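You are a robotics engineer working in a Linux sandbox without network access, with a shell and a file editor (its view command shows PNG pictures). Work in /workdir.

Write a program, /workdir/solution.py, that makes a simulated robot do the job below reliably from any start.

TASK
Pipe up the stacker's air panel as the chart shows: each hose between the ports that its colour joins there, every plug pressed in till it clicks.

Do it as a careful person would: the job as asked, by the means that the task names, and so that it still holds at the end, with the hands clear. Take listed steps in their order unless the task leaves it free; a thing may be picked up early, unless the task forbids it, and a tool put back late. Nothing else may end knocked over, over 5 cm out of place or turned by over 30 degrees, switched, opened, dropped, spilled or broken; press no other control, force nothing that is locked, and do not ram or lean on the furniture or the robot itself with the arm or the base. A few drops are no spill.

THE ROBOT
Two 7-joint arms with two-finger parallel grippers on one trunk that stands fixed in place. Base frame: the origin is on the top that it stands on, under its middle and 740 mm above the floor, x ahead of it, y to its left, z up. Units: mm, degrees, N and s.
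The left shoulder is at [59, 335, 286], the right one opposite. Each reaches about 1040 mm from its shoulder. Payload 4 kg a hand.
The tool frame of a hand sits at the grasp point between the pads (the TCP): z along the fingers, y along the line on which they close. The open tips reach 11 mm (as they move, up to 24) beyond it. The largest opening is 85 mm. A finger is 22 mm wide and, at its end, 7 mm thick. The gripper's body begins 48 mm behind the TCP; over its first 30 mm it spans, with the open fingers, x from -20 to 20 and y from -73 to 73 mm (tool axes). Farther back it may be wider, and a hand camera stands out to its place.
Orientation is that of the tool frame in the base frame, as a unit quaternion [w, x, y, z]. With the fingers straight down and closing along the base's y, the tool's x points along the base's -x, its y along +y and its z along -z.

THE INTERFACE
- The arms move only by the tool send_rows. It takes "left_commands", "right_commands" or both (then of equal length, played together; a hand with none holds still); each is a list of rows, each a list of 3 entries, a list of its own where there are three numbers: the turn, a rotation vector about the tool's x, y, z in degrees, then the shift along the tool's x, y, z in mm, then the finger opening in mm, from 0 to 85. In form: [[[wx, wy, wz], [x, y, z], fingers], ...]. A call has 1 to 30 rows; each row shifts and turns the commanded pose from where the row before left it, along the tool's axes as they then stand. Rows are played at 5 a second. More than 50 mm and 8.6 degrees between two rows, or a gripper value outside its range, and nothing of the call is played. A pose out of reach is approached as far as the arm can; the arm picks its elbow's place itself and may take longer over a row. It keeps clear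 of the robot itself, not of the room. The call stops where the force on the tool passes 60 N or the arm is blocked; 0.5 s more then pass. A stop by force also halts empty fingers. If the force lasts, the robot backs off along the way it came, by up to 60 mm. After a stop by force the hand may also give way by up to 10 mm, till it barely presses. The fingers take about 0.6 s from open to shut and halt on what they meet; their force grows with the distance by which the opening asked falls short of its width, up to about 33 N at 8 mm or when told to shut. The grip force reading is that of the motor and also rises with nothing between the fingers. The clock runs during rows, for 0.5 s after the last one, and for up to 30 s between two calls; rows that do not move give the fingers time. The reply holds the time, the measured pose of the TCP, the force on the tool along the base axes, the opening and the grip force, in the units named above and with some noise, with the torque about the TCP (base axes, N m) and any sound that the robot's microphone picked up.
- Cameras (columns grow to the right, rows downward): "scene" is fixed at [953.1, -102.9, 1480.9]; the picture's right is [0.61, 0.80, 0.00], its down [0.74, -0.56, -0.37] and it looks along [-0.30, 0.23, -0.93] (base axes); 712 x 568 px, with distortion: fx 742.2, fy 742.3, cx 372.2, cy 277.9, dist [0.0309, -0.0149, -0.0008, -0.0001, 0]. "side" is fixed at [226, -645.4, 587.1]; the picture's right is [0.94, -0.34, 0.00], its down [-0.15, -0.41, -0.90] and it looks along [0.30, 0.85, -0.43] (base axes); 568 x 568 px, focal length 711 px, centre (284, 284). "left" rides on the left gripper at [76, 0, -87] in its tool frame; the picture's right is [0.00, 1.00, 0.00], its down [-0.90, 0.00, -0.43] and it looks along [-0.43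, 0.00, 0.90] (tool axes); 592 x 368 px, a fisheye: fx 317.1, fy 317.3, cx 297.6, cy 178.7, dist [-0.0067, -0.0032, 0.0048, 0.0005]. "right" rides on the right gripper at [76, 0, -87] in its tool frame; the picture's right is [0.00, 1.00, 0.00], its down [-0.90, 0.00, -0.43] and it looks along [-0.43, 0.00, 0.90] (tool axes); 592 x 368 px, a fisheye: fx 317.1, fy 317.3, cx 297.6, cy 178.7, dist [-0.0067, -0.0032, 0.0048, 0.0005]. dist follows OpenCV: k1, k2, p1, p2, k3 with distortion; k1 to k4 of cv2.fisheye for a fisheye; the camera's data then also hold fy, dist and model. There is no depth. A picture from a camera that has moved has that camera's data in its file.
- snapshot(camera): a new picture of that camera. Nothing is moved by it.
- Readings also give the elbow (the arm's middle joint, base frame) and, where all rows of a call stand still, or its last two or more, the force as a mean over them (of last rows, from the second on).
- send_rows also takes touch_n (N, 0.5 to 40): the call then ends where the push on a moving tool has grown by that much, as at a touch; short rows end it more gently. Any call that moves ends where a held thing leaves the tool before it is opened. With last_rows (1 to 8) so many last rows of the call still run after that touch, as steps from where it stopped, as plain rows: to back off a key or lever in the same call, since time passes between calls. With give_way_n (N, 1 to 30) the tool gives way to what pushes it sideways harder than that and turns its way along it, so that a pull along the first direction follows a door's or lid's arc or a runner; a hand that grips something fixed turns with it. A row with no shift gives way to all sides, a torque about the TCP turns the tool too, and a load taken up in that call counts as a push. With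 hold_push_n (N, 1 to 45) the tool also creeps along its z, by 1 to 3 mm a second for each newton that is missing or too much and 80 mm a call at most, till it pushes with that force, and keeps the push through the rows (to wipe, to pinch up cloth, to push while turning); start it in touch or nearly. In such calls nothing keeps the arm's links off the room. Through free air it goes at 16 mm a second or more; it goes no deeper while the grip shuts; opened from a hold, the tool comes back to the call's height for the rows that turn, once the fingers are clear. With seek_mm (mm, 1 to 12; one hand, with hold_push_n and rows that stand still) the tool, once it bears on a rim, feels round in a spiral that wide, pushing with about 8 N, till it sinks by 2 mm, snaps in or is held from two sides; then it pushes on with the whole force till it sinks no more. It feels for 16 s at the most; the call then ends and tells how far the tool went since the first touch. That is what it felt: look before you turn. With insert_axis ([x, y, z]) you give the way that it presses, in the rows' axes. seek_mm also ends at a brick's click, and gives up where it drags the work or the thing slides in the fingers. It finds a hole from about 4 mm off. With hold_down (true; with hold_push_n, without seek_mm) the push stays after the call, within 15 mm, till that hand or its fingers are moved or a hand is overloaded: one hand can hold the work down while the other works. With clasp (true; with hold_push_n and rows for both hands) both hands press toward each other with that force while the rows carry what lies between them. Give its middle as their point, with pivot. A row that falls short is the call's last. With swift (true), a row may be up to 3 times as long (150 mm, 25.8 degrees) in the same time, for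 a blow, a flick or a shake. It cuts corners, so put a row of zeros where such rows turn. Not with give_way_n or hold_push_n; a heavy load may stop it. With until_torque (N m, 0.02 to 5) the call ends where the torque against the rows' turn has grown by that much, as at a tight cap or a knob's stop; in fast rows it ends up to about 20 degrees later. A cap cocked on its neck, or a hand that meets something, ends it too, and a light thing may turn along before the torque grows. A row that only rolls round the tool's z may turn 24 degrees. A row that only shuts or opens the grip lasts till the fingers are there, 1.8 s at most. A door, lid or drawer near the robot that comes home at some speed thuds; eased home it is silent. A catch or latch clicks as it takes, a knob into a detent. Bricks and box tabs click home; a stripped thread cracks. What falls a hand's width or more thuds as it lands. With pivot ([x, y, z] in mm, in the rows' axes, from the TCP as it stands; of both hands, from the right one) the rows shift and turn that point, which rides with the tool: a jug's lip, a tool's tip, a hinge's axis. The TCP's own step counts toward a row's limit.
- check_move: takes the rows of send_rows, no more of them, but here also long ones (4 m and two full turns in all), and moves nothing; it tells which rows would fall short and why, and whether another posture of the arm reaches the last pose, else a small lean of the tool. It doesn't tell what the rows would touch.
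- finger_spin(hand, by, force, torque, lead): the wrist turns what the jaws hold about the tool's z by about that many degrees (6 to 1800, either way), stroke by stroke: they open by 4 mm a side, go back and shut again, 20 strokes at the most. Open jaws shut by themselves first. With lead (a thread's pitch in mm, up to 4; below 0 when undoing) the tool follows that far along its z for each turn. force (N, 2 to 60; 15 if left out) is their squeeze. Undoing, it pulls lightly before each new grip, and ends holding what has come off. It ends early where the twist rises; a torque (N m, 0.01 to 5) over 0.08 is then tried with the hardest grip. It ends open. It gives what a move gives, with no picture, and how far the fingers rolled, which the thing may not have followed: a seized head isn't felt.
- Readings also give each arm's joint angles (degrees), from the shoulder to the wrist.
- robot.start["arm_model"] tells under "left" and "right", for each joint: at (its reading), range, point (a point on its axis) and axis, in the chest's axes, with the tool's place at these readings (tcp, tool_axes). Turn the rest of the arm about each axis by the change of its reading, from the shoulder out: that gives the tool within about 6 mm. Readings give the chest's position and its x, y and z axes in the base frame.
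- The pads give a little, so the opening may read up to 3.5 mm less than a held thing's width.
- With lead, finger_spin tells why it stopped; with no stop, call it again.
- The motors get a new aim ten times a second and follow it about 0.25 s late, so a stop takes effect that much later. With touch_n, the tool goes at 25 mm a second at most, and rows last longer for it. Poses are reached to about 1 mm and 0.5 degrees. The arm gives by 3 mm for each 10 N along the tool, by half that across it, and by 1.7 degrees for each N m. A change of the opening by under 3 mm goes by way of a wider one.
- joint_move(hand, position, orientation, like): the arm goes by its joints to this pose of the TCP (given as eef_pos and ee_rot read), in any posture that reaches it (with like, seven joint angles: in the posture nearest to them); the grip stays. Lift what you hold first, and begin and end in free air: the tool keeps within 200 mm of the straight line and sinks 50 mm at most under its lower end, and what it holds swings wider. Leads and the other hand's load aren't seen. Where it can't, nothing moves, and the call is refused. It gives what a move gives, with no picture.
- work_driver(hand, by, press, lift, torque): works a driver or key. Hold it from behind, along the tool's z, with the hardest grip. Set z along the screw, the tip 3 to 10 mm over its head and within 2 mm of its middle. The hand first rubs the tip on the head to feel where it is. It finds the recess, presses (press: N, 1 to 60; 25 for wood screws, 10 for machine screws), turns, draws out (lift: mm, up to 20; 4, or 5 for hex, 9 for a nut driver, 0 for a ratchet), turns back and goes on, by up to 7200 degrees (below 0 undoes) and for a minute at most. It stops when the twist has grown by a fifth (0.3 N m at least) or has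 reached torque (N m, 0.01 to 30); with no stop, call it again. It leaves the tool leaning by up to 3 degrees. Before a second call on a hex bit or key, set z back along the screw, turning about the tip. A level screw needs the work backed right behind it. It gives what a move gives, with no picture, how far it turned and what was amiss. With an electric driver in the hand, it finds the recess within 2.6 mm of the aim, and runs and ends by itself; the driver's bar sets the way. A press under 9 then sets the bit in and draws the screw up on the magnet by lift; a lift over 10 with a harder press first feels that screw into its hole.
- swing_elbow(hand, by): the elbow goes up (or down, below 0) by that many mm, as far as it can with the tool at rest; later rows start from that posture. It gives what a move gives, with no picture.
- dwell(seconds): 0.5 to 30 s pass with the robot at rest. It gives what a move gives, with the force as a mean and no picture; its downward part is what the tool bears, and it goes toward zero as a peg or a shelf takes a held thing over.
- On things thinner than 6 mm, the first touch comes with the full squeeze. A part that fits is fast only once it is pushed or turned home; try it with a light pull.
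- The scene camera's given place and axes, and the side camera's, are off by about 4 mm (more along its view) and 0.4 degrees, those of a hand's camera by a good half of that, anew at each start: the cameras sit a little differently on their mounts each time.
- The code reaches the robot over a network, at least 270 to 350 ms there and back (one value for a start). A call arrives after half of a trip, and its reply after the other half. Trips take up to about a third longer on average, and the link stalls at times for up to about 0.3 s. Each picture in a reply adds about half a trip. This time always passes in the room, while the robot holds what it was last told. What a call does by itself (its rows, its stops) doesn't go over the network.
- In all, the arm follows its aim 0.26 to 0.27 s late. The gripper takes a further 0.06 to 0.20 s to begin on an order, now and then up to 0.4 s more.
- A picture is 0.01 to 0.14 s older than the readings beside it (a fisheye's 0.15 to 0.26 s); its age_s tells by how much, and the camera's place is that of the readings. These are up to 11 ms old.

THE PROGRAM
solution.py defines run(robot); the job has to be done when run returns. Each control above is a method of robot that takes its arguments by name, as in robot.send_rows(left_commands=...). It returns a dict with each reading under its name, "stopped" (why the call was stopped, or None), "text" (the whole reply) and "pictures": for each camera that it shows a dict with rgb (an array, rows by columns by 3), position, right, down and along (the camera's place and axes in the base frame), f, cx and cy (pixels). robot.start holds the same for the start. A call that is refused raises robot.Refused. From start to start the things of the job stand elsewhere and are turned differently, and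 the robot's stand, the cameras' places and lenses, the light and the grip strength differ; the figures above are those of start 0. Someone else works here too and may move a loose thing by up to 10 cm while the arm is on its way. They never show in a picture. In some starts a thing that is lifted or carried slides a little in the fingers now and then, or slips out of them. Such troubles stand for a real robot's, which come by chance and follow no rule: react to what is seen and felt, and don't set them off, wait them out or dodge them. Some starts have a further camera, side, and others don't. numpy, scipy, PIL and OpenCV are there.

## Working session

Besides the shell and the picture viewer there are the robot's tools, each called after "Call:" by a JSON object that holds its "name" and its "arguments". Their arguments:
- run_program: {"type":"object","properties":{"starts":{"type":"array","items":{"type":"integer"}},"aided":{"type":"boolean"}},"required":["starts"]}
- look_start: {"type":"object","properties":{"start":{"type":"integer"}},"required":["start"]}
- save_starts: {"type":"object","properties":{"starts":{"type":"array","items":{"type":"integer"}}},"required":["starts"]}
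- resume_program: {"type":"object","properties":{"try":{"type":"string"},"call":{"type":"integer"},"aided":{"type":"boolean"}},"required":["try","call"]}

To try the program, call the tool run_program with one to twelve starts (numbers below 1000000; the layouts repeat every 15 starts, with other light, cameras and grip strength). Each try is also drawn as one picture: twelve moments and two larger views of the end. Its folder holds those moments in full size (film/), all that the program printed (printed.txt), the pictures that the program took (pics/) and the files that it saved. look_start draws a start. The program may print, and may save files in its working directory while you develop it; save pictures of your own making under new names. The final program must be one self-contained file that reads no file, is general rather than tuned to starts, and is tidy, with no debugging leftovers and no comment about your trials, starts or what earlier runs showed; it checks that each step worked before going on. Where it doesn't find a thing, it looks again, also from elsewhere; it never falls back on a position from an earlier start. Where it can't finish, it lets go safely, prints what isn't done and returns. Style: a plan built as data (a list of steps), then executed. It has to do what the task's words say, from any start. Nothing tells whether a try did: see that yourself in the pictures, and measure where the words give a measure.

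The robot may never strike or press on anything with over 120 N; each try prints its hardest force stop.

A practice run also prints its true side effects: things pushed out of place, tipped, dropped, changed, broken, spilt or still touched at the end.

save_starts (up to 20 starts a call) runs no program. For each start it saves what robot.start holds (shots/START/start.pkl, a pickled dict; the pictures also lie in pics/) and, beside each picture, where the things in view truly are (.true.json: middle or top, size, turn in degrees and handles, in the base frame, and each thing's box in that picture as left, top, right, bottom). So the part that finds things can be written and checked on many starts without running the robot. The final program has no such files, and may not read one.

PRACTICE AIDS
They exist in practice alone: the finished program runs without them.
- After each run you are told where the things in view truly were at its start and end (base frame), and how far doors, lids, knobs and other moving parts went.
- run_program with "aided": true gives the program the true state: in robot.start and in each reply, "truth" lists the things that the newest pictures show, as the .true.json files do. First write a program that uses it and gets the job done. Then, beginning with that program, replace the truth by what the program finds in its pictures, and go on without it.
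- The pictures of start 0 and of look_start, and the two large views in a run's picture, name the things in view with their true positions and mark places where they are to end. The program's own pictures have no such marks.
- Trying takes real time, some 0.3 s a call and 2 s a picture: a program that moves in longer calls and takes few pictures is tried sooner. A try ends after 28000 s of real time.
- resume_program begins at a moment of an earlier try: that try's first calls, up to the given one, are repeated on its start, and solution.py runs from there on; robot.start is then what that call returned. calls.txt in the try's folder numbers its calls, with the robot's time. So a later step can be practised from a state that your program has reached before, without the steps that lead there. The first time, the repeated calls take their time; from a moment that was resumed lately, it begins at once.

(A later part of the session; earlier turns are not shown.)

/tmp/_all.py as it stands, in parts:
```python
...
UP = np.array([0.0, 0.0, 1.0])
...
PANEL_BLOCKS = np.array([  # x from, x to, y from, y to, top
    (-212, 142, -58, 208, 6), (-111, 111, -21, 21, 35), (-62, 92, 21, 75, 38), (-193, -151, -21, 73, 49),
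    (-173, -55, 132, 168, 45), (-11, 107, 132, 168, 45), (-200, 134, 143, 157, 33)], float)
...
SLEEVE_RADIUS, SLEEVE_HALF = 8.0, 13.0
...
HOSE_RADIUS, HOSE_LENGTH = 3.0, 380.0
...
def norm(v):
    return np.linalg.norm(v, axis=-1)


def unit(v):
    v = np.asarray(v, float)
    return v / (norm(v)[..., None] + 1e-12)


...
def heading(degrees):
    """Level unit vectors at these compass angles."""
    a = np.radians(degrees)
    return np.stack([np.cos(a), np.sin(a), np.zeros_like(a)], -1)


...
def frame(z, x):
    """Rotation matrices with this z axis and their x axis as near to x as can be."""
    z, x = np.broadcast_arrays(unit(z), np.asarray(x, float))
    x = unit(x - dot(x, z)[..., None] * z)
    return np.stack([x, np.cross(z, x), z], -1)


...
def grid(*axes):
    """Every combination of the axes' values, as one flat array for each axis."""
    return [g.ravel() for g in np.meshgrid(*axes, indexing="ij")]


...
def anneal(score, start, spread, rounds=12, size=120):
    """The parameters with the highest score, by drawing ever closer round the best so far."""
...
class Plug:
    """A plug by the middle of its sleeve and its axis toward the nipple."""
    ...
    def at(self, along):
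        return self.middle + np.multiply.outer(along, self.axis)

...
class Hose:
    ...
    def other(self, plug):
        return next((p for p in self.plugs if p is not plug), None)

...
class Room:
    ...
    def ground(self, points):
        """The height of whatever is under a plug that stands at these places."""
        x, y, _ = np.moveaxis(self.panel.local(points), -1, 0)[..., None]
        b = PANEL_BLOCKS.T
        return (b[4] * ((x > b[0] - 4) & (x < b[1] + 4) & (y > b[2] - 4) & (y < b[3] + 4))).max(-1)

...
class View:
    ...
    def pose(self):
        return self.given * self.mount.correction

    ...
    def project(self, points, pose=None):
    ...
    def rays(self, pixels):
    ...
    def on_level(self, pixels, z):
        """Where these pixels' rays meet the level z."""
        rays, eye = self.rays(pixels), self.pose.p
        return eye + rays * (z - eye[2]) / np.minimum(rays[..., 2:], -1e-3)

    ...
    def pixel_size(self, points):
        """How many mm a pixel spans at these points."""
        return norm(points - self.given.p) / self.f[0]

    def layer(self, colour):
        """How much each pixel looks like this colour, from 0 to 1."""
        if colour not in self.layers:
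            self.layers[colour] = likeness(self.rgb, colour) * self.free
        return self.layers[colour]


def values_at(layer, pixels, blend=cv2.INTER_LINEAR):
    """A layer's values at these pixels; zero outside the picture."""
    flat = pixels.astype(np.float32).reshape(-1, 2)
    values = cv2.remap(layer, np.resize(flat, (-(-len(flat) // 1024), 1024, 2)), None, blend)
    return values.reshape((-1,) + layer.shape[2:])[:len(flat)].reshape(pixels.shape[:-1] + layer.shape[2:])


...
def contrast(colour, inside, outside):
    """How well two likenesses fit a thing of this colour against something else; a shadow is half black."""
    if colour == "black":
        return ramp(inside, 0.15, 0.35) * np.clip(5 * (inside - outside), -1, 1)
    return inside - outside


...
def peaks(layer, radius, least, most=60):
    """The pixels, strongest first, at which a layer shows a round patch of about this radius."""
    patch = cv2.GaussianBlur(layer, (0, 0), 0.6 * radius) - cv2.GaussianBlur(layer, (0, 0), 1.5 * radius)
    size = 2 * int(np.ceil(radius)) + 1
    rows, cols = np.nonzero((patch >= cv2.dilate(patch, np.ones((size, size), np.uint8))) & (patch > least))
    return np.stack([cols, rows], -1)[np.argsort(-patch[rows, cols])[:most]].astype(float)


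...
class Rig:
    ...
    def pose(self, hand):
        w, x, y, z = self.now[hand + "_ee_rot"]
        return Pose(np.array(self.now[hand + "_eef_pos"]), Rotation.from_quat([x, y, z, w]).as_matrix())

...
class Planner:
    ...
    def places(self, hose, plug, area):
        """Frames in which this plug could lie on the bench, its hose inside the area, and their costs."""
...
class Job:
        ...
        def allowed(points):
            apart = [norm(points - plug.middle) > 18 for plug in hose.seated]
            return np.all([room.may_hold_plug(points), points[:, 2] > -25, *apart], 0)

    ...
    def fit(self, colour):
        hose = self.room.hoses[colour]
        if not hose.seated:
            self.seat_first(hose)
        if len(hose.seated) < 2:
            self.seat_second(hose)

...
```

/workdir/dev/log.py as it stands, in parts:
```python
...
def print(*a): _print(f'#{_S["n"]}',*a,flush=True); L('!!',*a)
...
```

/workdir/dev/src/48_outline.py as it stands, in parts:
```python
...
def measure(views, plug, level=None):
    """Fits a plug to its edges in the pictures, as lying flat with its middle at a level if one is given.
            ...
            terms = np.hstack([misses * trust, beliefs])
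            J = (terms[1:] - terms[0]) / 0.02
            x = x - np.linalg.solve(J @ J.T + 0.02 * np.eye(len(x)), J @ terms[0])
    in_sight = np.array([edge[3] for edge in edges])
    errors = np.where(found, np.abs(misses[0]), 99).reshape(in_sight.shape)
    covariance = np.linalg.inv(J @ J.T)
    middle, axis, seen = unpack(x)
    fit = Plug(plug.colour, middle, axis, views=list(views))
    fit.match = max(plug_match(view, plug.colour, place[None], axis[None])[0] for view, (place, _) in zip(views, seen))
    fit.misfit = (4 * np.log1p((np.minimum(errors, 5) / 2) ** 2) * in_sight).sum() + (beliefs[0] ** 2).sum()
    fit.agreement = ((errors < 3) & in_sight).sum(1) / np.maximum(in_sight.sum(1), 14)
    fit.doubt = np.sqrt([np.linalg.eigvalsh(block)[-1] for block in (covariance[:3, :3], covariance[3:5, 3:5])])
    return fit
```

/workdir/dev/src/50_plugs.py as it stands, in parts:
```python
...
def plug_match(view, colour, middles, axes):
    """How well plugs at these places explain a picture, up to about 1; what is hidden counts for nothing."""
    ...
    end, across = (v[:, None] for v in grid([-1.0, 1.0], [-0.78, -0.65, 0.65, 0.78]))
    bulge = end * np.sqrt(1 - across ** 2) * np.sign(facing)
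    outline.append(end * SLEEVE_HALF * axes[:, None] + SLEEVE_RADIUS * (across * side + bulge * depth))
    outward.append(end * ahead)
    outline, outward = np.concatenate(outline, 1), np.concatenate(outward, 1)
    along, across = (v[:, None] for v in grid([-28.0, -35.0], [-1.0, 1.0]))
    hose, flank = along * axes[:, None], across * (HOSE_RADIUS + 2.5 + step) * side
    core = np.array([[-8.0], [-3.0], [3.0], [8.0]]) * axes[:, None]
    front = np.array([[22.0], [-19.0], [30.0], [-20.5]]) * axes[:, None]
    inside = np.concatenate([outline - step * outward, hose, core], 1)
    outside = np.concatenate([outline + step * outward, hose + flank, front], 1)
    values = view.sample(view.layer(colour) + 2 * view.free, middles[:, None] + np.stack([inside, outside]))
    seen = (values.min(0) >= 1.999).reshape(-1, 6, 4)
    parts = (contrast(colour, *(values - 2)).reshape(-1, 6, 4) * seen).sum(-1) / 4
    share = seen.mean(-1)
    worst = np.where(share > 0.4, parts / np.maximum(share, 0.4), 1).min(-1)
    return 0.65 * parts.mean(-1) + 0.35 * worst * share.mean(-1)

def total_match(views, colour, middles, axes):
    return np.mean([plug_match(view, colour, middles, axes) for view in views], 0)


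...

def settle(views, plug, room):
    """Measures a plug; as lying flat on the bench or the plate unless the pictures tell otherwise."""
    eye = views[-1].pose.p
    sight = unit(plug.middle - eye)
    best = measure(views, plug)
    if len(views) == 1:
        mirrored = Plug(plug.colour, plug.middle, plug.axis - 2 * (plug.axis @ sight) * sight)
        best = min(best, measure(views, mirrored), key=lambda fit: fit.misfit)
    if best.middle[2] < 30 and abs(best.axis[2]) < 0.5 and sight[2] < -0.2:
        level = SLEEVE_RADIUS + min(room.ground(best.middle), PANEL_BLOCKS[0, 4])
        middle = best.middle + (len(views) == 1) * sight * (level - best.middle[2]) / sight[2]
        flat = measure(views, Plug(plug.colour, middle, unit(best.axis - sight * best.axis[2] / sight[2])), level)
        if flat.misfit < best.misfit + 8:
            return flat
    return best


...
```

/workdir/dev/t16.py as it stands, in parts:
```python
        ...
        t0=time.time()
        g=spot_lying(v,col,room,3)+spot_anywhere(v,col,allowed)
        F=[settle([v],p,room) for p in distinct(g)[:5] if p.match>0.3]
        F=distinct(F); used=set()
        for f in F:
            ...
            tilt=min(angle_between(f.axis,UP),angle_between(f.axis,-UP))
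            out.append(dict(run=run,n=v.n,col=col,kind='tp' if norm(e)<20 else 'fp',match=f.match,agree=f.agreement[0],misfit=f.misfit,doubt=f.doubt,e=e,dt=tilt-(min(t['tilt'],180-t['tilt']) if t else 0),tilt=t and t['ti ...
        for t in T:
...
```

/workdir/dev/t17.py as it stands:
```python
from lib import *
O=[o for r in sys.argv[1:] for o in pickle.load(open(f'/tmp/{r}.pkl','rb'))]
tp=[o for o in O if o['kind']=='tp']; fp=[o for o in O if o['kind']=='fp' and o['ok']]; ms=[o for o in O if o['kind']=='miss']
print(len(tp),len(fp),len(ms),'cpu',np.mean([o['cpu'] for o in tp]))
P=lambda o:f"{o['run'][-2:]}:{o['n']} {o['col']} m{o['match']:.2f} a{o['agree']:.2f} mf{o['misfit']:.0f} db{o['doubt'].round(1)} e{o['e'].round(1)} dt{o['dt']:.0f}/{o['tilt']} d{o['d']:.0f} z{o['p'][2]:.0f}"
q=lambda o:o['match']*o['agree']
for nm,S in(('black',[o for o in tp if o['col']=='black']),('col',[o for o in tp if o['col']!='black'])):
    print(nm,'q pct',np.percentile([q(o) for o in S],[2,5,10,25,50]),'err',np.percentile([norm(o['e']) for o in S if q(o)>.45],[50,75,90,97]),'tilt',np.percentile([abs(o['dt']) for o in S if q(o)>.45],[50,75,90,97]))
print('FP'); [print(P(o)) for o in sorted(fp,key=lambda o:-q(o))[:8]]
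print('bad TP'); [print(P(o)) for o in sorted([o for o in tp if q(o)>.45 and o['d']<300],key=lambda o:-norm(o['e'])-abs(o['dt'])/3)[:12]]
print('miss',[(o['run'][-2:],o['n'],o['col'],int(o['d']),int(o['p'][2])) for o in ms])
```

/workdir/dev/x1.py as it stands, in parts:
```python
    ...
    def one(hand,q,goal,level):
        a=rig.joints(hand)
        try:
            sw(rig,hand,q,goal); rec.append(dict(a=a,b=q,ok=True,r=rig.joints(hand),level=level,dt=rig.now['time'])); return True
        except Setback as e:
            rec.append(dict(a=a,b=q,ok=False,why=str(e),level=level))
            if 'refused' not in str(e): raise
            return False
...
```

View /workdir/dev/m1.png

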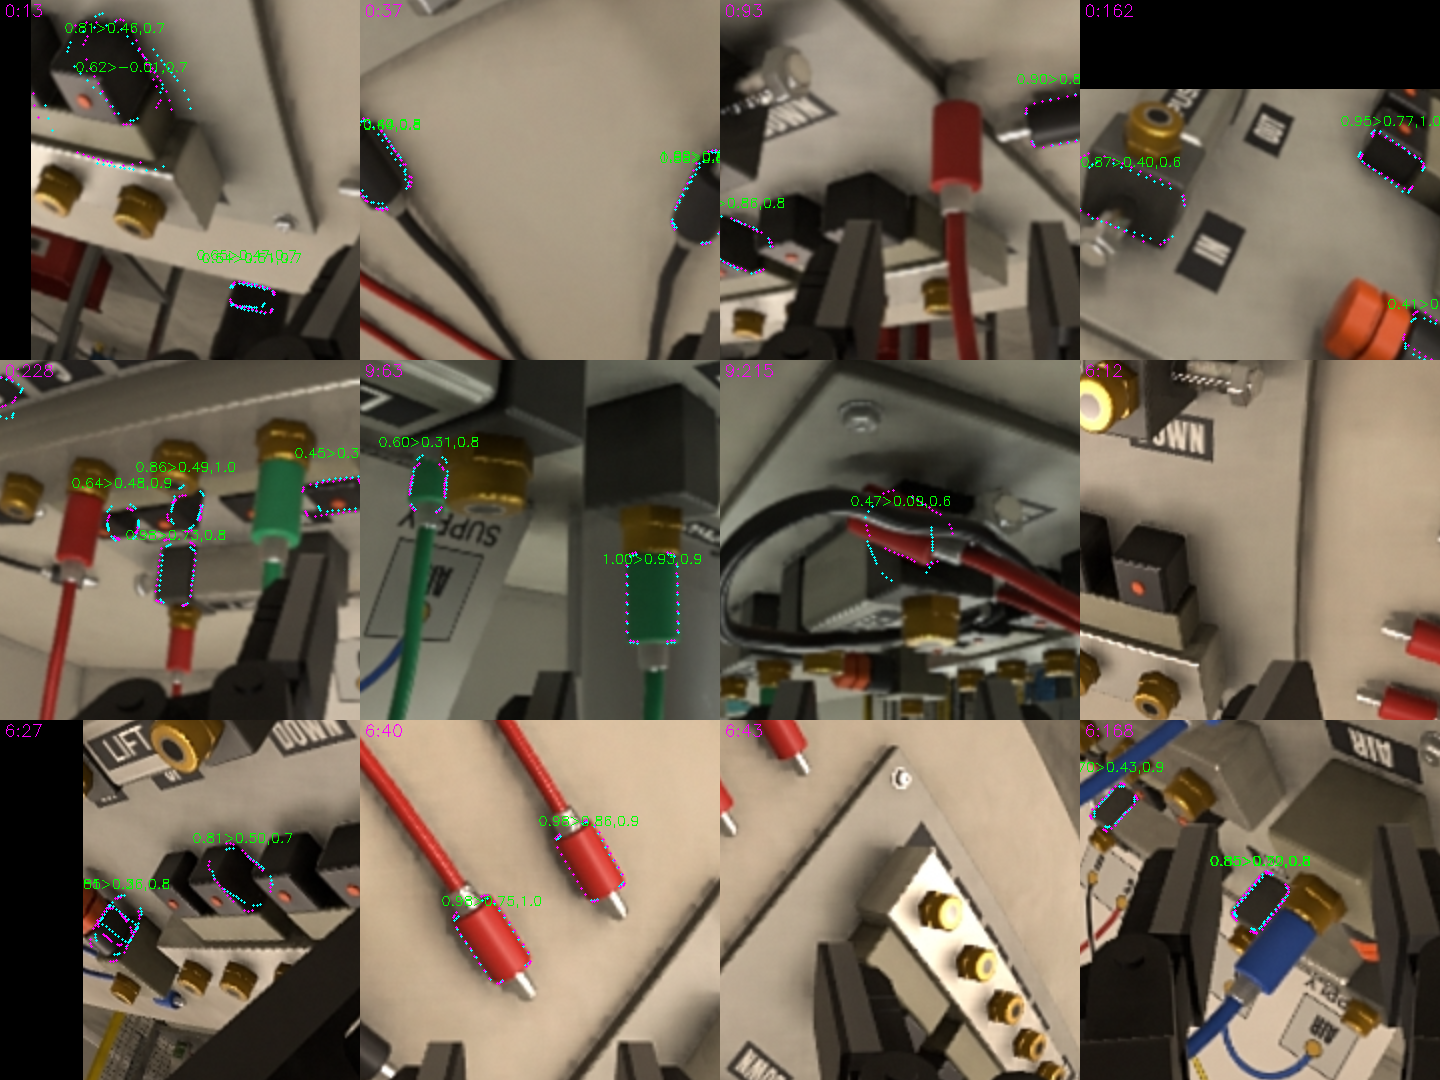

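```bash
cd /workdir/dev; python3 - <<'E'
p='src/50_plugs.py'; s=open(p).read()
a=s.index("def total_match"); b=s.index("def settle")
s=s[:a]+'''def trail(view, plug):
    """How clearly a picture shows a hose that leaves the plug, from 0 to 1; what is hidden counts for half."""
    root, back = view.project(plug.at(np.array([-23.0, -24.0]))) @ [1, 1j]
    size = view.pixel_size(plug.middle)
    stretch = np.clip(abs(back - root) * size, 0.6, 1.0) / size
    lean, bend = (v[:, None] for v in grid(np.radians(np.arange(-24, 25, 8)), np.radians(np.arange(-10, 11, 2))))
    course = np.exp(1j * (np.angle(back - root) + lean + bend * np.arange(12)))
    flank = 1j * course * ((HOSE_RADIUS + 3) / size + 1)
    points = root + 5 * stretch * np.cumsum(course, 1) + np.array([0, 1, -1])[:, None, None] * flank
    values = values_at(view.layer(plug.colour) + 2 * view.free, np.stack([points.real, points.imag], -1)) - 2
    ridge = contrast(plug.colour, values[0], values[1:].max(0)).clip(0, 0.7) / 0.7
    return np.where(values.min(0) > -0.001, ridge, 0.5).mean(1).max()


def polish(view, plug, level=None):
    """The plug near this one that matches a picture best; lying flat at a level if one is given."""
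    R = frame(plug.axis, UP if plug.lying else [1, 0, 0])
    spread = [3, 3, 1e-6, 1e-6, 8] if level else [5, 5, 5, 14, 14]

    def unpack(x):
        return plug.middle + x[..., :3], unit(np.insert(np.radians(x[..., 3:]), 2, 1.0, -1) @ R.T)

    x, match = anneal(lambda x: plug_match(view, plug.colour, *unpack(x)), np.zeros(5), spread, 8, 72)
    return Plug(plug.colour, *unpack(x), match)


def distinct(plugs, view, apart=11.0):
    """The best matching plugs first, without those that show in the same place as a better one."""
    kept = []
    for plug in sorted(plugs, key=lambda p: -p.match):
        sight = plug.middle - view.pose.p
        if all(norm(np.cross(sight, unit(other.middle - view.pose.p))) > apart for other in kept):
            kept.append(plug)
    return kept


def likeliest(view, colour, middles, axes, most):
    """Those of these plugs that a picture bears out best."""
    match = plug_match(view, colour, middles, axes)
    plugs = distinct([Plug(colour, middles[i], axes[i], match[i]) for i in np.argsort(-match)[:600]], view)[:5 * most]
    return sorted(plugs, key=lambda plug: -plug.match - 0.6 * trail(view, plug))[:most]


def spot_lying(view, colour, allowed, most=3):
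    """The plugs that seem to lie flat on the bench in a picture, at allowed places."""
    size = abs(view.pose.p[2]) / view.f[0] * 1.15
    middles = view.on_level(peaks(view.layer(colour), SLEEVE_RADIUS / size, 0.06, 150), SLEEVE_RADIUS)
    middles = middles[allowed(middles)]
    if not len(middles):
        return []
    index, yaw, along = grid(np.arange(len(middles)), np.arange(0, 360, 15), [-4, 0, 4])
    plugs = likeliest(view, colour, middles[index] + along[:, None] * heading(yaw), heading(yaw), most)
    return [polish(view, plug, SLEEVE_RADIUS) for plug in plugs]


def spot_anywhere(view, colour, allowed, most=3):
    """The plugs, at any height and slope, that a picture seems to show at allowed places."""
    pixels = np.concatenate([peaks(view.layer(colour), radius, 0.06, 40) for radius in (7, 11, 17)])
    middles = (view.pose.p + np.geomspace(95, 460, 13)[:, None, None] * view.rays(pixels)).reshape(-1, 3)
    middles = middles[allowed(middles)]
    if not len(middles):
        return []
    slopes = [(0, 1), (18, 6), (42, 10), (66, 14), (90, 20), (118, 12), (150, 6)]
    axes = np.concatenate([heading(np.arange(n) * 360 / n) * np.sin(np.radians(s)) - UP * np.cos(np.radians(s))
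                           for s, n in slopes])
    i, j = grid(np.arange(len(middles)), np.arange(len(axes)))
    return [polish(view, plug) for plug in likeliest(view, colour, middles[i], axes[j], most)]


def spot(view, colour, room, allowed):
    """The plugs that a hand's picture shows at allowed places, measured, the clearest first."""
    guesses = spot_lying(view, colour, allowed) + spot_anywhere(view, colour, allowed)
    plugs = [settle([view], plug, room) for plug in guesses if plug.match > 0.35]
    return distinct([plug for plug in plugs if allowed(plug.middle[None])[0]], view)


'''+s[b:]
s=s.replace("    front = np.array([[22.0], [-19.0], [30.0], [-20.5]]) * axes[:, None]","    front = np.array([[21.0], [25.0], [29.0], [33.0]]) * axes[:, None]")
s=s.replace('''    if len(views) == 1:
        mirrored = Plug(plug.colour, plug.middle, plug.axis - 2 * (plug.axis @ sight) * sight)
        best = min(best, measure(views, mirrored), key=lambda fit: fit.misfit)
    if best.middle[2] < 30 and abs(best.axis[2]) < 0.5 and sight[2] < -0.2:
        level = SLEEVE_RADIUS + min(room.ground(best.middle), PANEL_BLOCKS[0, 4])
        middle = best.middle + (len(views) == 1) * sight * (level - best.middle[2]) / sight[2]
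        flat = measure(views, Plug(plug.colour, middle, unit(best.axis - sight * best.axis[2] / sight[2])), level)
        if flat.misfit < best.misfit + 8:
            return flat
    return best
''','''    if len(views) == 1:
        mirrored = Plug(plug.colour, best.middle, best.axis - 2 * (best.axis @ sight) * sight)
        best = min(best, measure(views, mirrored), key=lambda fit: fit.misfit + 6 * np.prod(1 - fit.axis[2] ** 2 - [0, 1]) * -4)
    if best.middle[2] < 35 and sight[2] < -0.2:
        level = SLEEVE_RADIUS + min(room.ground(best.middle), PANEL_BLOCKS[0, 4])
        middle = best.middle + (len(views) == 1) * sight * (level - best.middle[2]) / sight[2]
        flat = measure(views, Plug(plug.colour, middle, unit(best.axis - sight * best.axis[2] / sight[2])), level)
        if flat.misfit < best.misfit + 10:
            return flat
    return best
'''.replace("6 * np.prod(1 - fit.axis[2] ** 2 - [0, 1]) * -4","25 * fit.axis[2] ** 2 * (1 - fit.axis[2] ** 2)"))
open(p,'w').write(s)
p='src/48_outline.py'; s=open(p).read()
a=s.index("    fit.match = max("); b=s.index("    fit.doubt")
s=s[:a]+'''    fit.misfit = (4 * np.log1p((np.minimum(errors, 5) / 2) ** 2) * in_sight).sum() + (beliefs[0] ** 2).sum()
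    fit.agreement = ((errors < 3) & in_sight).sum(1) / np.maximum(in_sight.sum(1), 14)
    fit.parts = np.array([(plug_match(view, plug.colour, place[None], axis[None])[0], trail(view, fit)) for view, (place, _) in zip(views, seen)])
    fit.match = (fit.parts[:, 0] * fit.agreement * (0.4 + 0.6 * fit.parts[:, 1])).max()
'''+s[b:]
open(p,'w').write(s)
p='t16.py'; s=open(p).read()
a=s.index("        g=spot_lying"); b=s.index("used=set()")
s=s[:a]+"        F=spot(v,col,room,allowed); "+s[b:]
s=s.replace("match=f.match,","match=f.match,parts=f.parts[0],")
open(p,'w').write(s)
p='t17.py'; s=open(p).read()
s=s.replace("q=lambda o:o['match']*o['agree']","q=lambda o:o['match']").replace("m{o['match']:.2f} a","m{o['match']:.2f} {o['parts']} a").replace("[:12]]","[:7]]")
s=s.replace("print('miss'","print('weak'); [print(P(o)) for o in sorted([o for o in tp if o['d']<230],key=q)[:8]]\nprint('miss'")
open(p,'w').write(s)
E
(python3 t16.py 007_start0 & (python3 t16.py 007_start9; ) ; wait; python3 t16.py 007_start6); python3 t17.py 007_start0 007_start9 007_start6
```

```text
259 415 23 cpu 1.2678444440760668
black q pct [0.12 0.18 0.22 0.58 0.79] err [2.02 2.44 2.9  3.27] tilt [0.24 0.4  0.68 1.17]
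col q pct [0.34 0.51 0.56 0.71 0.81] err [1.55 2.4  3.15 4.84] tilt [ 0.36  1.    2.87 10.51]
FP
t0:37 black m0.54 [0.7  0.92] a0.82 mf69 db[2.9 1.6] e[-28.3  15.4  21.4] dt-19/90 d190 z29
t0:93 black m0.53 [0.86 0.58] a0.82 mf54 db[4.8 1.7] e[-106.3  -56.5   37.8] dt-8/90 d241 z46
t9:12 black m0.51 [0.63 0.9 ] a0.86 mf51 db[13.   1.8] e[ -70.7 -694.    51.3] dt-20/90 d413 z59
t9:163 black m0.51 [0.72 0.83] a0.79 mf63 db[ 8.6 10.6] e[38.7 -1.8 34.8] dt-16/67 d440 z54
t6:43 black m0.51 [0.69 0.77] a0.86 mf62 db[7.1 6.2] e[  12.  -290.4  175.8] dt-82/90 d367 z182
t9:118 black m0.50 [0.85 0.76] a0.68 mf84 db[4.9 1.3] e[ 4.   6.1 61.4] dt-25/67 d235 z82
t0:13 black m0.44 [0.62 1.  ] a0.71 mf83 db[2.1 3.8] e[-18.   15.1  17.7] dt-2/90 d168 z26
t6:168 black m0.44 [0.73 0.5 ] a0.86 mf63 db[6. 5.] e[-215.4 -261.4   36.9] dt-85/90 d305 z46
bad TP
t0:106 red m0.60 [0.73 1.  ] a0.82 mf53 db[2.1 4.7] e[-0.1 -9.8 -1.9] dt3/3 d204 z59
t6:144 blue m0.97 [0.97 1.  ] a1.00 mf22 db[2.7 2.1] e[-0.5 -5.5  2.9] dt11/1 d186 z77
t0:142 green m0.85 [0.88 1.  ] a0.96 mf18 db[3.9 2.3] e[-4.8 -3.1  5. ] dt6/5 d219 z50
t0:140 green m0.84 [0.93 0.83] a1.00 mf18 db[3.7 3.6] e[ 1.4 -5.2  2.9] dt11/5 d227 z47
t9:65 green m0.56 [0.8 0.5] a1.00 mf16 db[4.2 4.4] e[-0.  -2.9  0.1] dt15/1 d251 z71
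t9:136 yellow m0.93 [0.95 0.96] a1.00 mf19 db[3.6 2.9] e[-2.3 -0.9 -1.3] dt-14/90 d231 z6
t9:63 green m0.87 [0.94 1.  ] a0.93 mf27 db[2.5 2.6] e[-3.9 -3.9  0.3] dt4/1 d196 z71
weak
t0:182 yellow m0.08 [0.2  0.33] a0.64 mf8 db[0.8 1.6] e[6.6 2.4 0. ] dt-0/90 d220 z8
t9:75 black m0.10 [0.37 0.42] a0.43 mf148 db[2.2 1.1] e[-4.7 10.2 -4.7] dt-64/90 d153 z5
t0:72 black m0.11 [0.18 0.5 ] a0.88 mf40 db[0.7 1. ] e[-1.5 -0.4 -0. ] dt-0/90 d206 z8
t6:79 yellow m0.29 [0.41 0.5 ] a1.00 mf1 db[0.9 1.1] e[ 0.3 -0.3 -0. ] dt-0/90 d219 z8
t9:173 red m0.32 [0.46 0.5 ] a1.00 mf3 db[0.7 1. ] e[-0.8  0.6  0. ] dt-0/90 d214 z8
t6:153 blue m0.35 [0.53 0.5 ] a0.95 mf15 db[3.9 7.3] e[ 0.3 -1.2  0.9] dt3/1 d211 z75
t0:93 red m0.40 [0.72 0.5 ] a0.79 mf70 db[2.7 2.4] e[-0.4 -4.5 -0.7] dt18/0 d185 z70
t6:40 black m0.42 [0.45 1.  ] a0.93 mf21 db[0.7 1. ] e[ 0.8 -0.1  0.1] dt-0/90 d201 z8
miss [('t0', 13, 'black', 197, 8), ('t0', 13, 'black', 164, 8), ('t0', 35, 'black', 306, 8), ('t0', 37, 'black', 226, 8), ('t0', 52, 'black', 295, 8), ('t0', 59, 'black', 279, 8), ('t0', 68, 'black', 215, 8), ('t0', 68, 'black', 311, 8), ('t9', 63, 'green', 218, 24), ('t9', 75, 'black', 183, 8), ('t9', 106, 'black', 263, 40), ('t9', 106, 'black', 316, 20), ('t9', 118, 'black', 298, 40), ('t9', 118, 'black', 282, 20), ('t9', 191, 'black', 298, 40), ('t9', 199, 'black', 237, 40), ('t9', 199, 'black', 290, 20), ('t9', 215, 'black', 301, 40), ('t9', 215, 'black', 317, 20), ('t9', 215, 'red', 188, 26), ('t9', 215, 'red', 261, 20), ('t6', 27, 'black', 183, 8), ('t6', 43, 'black', 256, 8)]
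```

```bash
cd /workdir/dev; ls; wc -l src/*.py log.py; cat build.sh; cat src/00_head.py src/05_things.py src/10_geom.py
```

```text
build.sh
cam.py
e1.py
e2.py
e3.py
e4.py
fake.py
g1.py
g2.py
g3.py
g4.py
lib.py
log.py
m1.png
m2.png
m3.png
mont.py
src
src_007
t1.py
t10.py
t11.py
t12.py
t13.py
t14.py
t15.py
t16.py
t17.py
t2.py
t3.py
t4.py
t5.py
t6.py
t7.py
t8.py
t9.py
tab.py
v1.py
v2.py
v3.py
v4.py
x0.py
x1.py
   31 src/00_head.py
   31 src/05_things.py
  145 src/10_geom.py
  120 src/20_arm.py
  173 src/30_room.py
  152 src/40_view.py
  123 src/45_panel.py
   87 src/48_outline.py
  141 src/50_plugs.py
   71 src/60_rig.py
  158 src/65_route.py
  312 src/70_plan.py
  297 src/80_job.py
   83 log.py
 1924 total
#!/bin/bash
cd /workdir/dev
if [ "$1" = final ]; then cat src/*.py > ../solution.py; else cat src/*.py log.py $1 > ../solution.py; fi
python3 -m py_compile ../solution.py && wc -l ../solution.py; date
"""Pipes up the stacker's air panel as its chart shows.

The panel, the chart and the hoses are found in the pictures.  Each hose is then
fitted in two steps: one plug is picked off the bench, turned nipple down and
pressed into its port, which leaves the springy hose standing as an arch; the
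plug that hangs from the arch is then taken and pressed into the other port.

Units are mm, degrees, N and s; places are in the base frame unless named otherwise.
"""
import itertools
from dataclasses import dataclass, field

import cv2
import numpy as np
from scipy.optimize import least_squares
from scipy.spatial import ConvexHull, cKDTree
from scipy.spatial.transform import Rotation

UP = np.array([0.0, 0.0, 1.0])
HANDS = ("left", "right")
RNG = np.random.default_rng(1)


def other_hand(hand):
    return HANDS[hand == "left"]


class Setback(Exception):
    """A step did not work; it may be tried again from what is seen now."""


# ---------------------------------------------------------------- the things of the job

# The panel's frame lies on the bench under port B: x runs along the valve row from
# P to D and y from that row toward the cylinders.  A port is given by its mouth.
PORTS = {
    "AIR": (-170.0, 0.0, 62.5), "P": (-90.0, 0.0, 48.5), "A": (-45.0, 0.0, 48.5), "B": (0.0, 0.0, 48.5),
    "C": (45.0, 0.0, 48.5), "D": (90.0, 0.0, 48.5), "IN": (-155.0, 150.0, 58.5), "OUT": (-65.0, 150.0, 58.5),
    "UP": (5.0, 150.0, 58.5), "DOWN": (95.0, 150.0, 58.5)}
BENCH_EDGE, WALL_DISTANCE = -165.0, 490.0  # the edge in front of the valve row; the walls behind and right of B
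PANEL_MIDDLE = np.array([-35.0, 75.0, 45.0])
PANEL_BLOCKS = np.array([  # x from, x to, y from, y to, top
    (-212, 142, -58, 208, 6), (-111, 111, -21, 21, 35), (-62, 92, 21, 75, 38), (-193, -151, -21, 73, 49),
    (-173, -55, 132, 168, 45), (-11, 107, 132, 168, 45), (-200, 134, 143, 157, 33)], float)

# The chart's frame lies on the bench under the middle of its lower edge, x to the right.
# Its dots are given to the right and up its leaning face.
CHART_DOTS = {
    "AIR": (-159, 70), "P": (-68, 70), "A": (-17, 70), "B": (34, 70), "C": (85, 70), "D": (136, 70),
    "IN": (-140, 216), "OUT": (-39, 216), "UP": (40, 216), "DOWN": (141, 216)}
CHART_HALF_WIDTH, CHART_DEPTH, CHART_HEIGHT, CHART_SLOPE = 210.0, 195.0, 266.0, np.radians(61)
CHART_FACE = np.array([[1, 0, 0], [0, np.cos(CHART_SLOPE), np.sin(CHART_SLOPE)]])

COLOURS = ("blue", "green", "yellow", "red", "black")

# A plug is given by the middle of its coloured sleeve and its axis toward the nipple.
SLEEVE_RADIUS, SLEEVE_HALF = 8.0, 13.0
NIPPLE_LENGTH, FERRULE_LENGTH = 12.0, 9.0
HOSE_RADIUS, HOSE_LENGTH = 3.0, 380.0
ARCH_SPAN = 80.0  # how far beside a seated plug the hose sets its other plug down


# ---------------------------------------------------------------- geometry

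def norm(v):
    return np.linalg.norm(v, axis=-1)


def unit(v):
    v = np.asarray(v, float)
    return v / (norm(v)[..., None] + 1e-12)


def dot(a, b):
    return (a * b).sum(-1)


def heading(degrees):
    """Level unit vectors at these compass angles."""
    a = np.radians(degrees)
    return np.stack([np.cos(a), np.sin(a), np.zeros_like(a)], -1)


def bearing(v):
    return np.degrees(np.arctan2(v[..., 1], v[..., 0]))


def wrap(degrees):
    return (degrees + 180.0) % 360.0 - 180.0


def angle_between(a, b):
    return np.degrees(np.arccos(np.clip(dot(unit(a), unit(b)), -1, 1)))


def frame(z, x):
    """Rotation matrices with this z axis and their x axis as near to x as can be."""
    z, x = np.broadcast_arrays(unit(z), np.asarray(x, float))
    x = unit(x - dot(x, z)[..., None] * z)
    return np.stack([x, np.cross(z, x), z], -1)


def turn(rotvec):
    """Rotation matrices for rotation vectors in degrees."""
    v = np.asarray(rotvec, float)
    return Rotation.from_rotvec(v.reshape(-1, 3), degrees=True).as_matrix().reshape(v.shape + (3,))


def turn_of(R):
    """Rotation vectors in degrees for rotation matrices."""
    return Rotation.from_matrix(R.reshape(-1, 3, 3)).as_rotvec(degrees=True).reshape(R.shape[:-1])


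def apply(R, v):
    return (R @ np.asarray(v, float)[..., None])[..., 0]


def transposed(R):
    return np.swapaxes(R, -1, -2)


def ramp(x, low, high):
    return np.clip((x - low) / (high - low), 0, 1)


def grid(*axes):
    """Every combination of the axes' values, as one flat array for each axis."""
    return [g.ravel() for g in np.meshgrid(*axes, indexing="ij")]


def line(a, b, n):
    return np.linspace(np.asarray(a, float), np.asarray(b, float), n)


@dataclass
class Pose:
    """A place and its axes; both may carry leading dimensions for many poses at once."""
    p: np.ndarray
    R: np.ndarray

    def __getitem__(self, i):
        return Pose(self.p[i], self.R[i])

    def __mul__(self, other):
        return Pose(self.p + apply(self.R, other.p), self.R @ other.R)

    @staticmethod
    def joined(poses):
        return Pose(np.concatenate([np.reshape(pose.p, (-1, 3)) for pose in poses]),
                    np.concatenate([np.reshape(pose.R, (-1, 3, 3)) for pose in poses]))

    def inverse(self):
        return Pose(-apply(transposed(self.R), self.p), transposed(self.R))

    def points(self, local):
        return np.asarray(local, float) @ transposed(self.R) + (self.p[..., None, :] if self.p.ndim > 1 else self.p)

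    def local(self, points):
        return (np.asarray(points, float) - self.p) @ self.R

    def shifted(self, by):
        p = self.p + by
        return Pose(p, np.broadcast_to(self.R, p.shape + (3,)))

    def backed(self, by):
        return self.shifted(-by * self.R[..., 2])

    def toward(self, other, share):
        """The poses at these shares of the straight way to the other."""
        share = np.asarray(share, float)[..., None]
        return Pose(self.p + share * (other.p - self.p), self.R @ turn(share * turn_of(self.R.T @ other.R)))


def steps_through(poses, mm, degrees):
    """The straight way from pose to pose in steps no longer than this, beginning with the first pose."""
    ways = [poses[0]]
    for a, b in itertools.pairwise(poses):
        count = int(max(1, np.ceil(norm(b.p - a.p) / mm), np.ceil(norm(turn_of(a.R.T @ b.R)) / degrees)))
        ways.append(a.toward(b, np.arange(1, count + 1) / count))
    return Pose.joined(ways)


def level_pose(x, y, yaw):
    return Pose(np.array([x, y, 0.0]), turn([0, 0, yaw]))


def small_pose(six):
    """The pose for a shift followed by a rotation vector."""
    return Pose(six[:3], turn(six[3:]))


def anneal(score, start, spread, rounds=12, size=120):
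    """The parameters with the highest score, by drawing ever closer round the best so far."""
    mean, root = np.array(start, float), np.diag(np.asarray(spread, float))
    best, best_score = mean, -np.inf
    for _ in range(rounds):
        trial = mean + RNG.standard_normal((size, len(mean))) @ root.T
        trial[0], trial[1] = best, mean
        scores = score(trial)
        order = np.argsort(-scores)[:size // 6]
        best, best_score = trial[order[0]], scores[order[0]]
        away = trial[order] - mean
        root = np.linalg.cholesky(0.75 * away.T @ away / len(order) + 0.25 * root @ root.T)
        mean = trial[order].mean(0)
    return best, best_score
```

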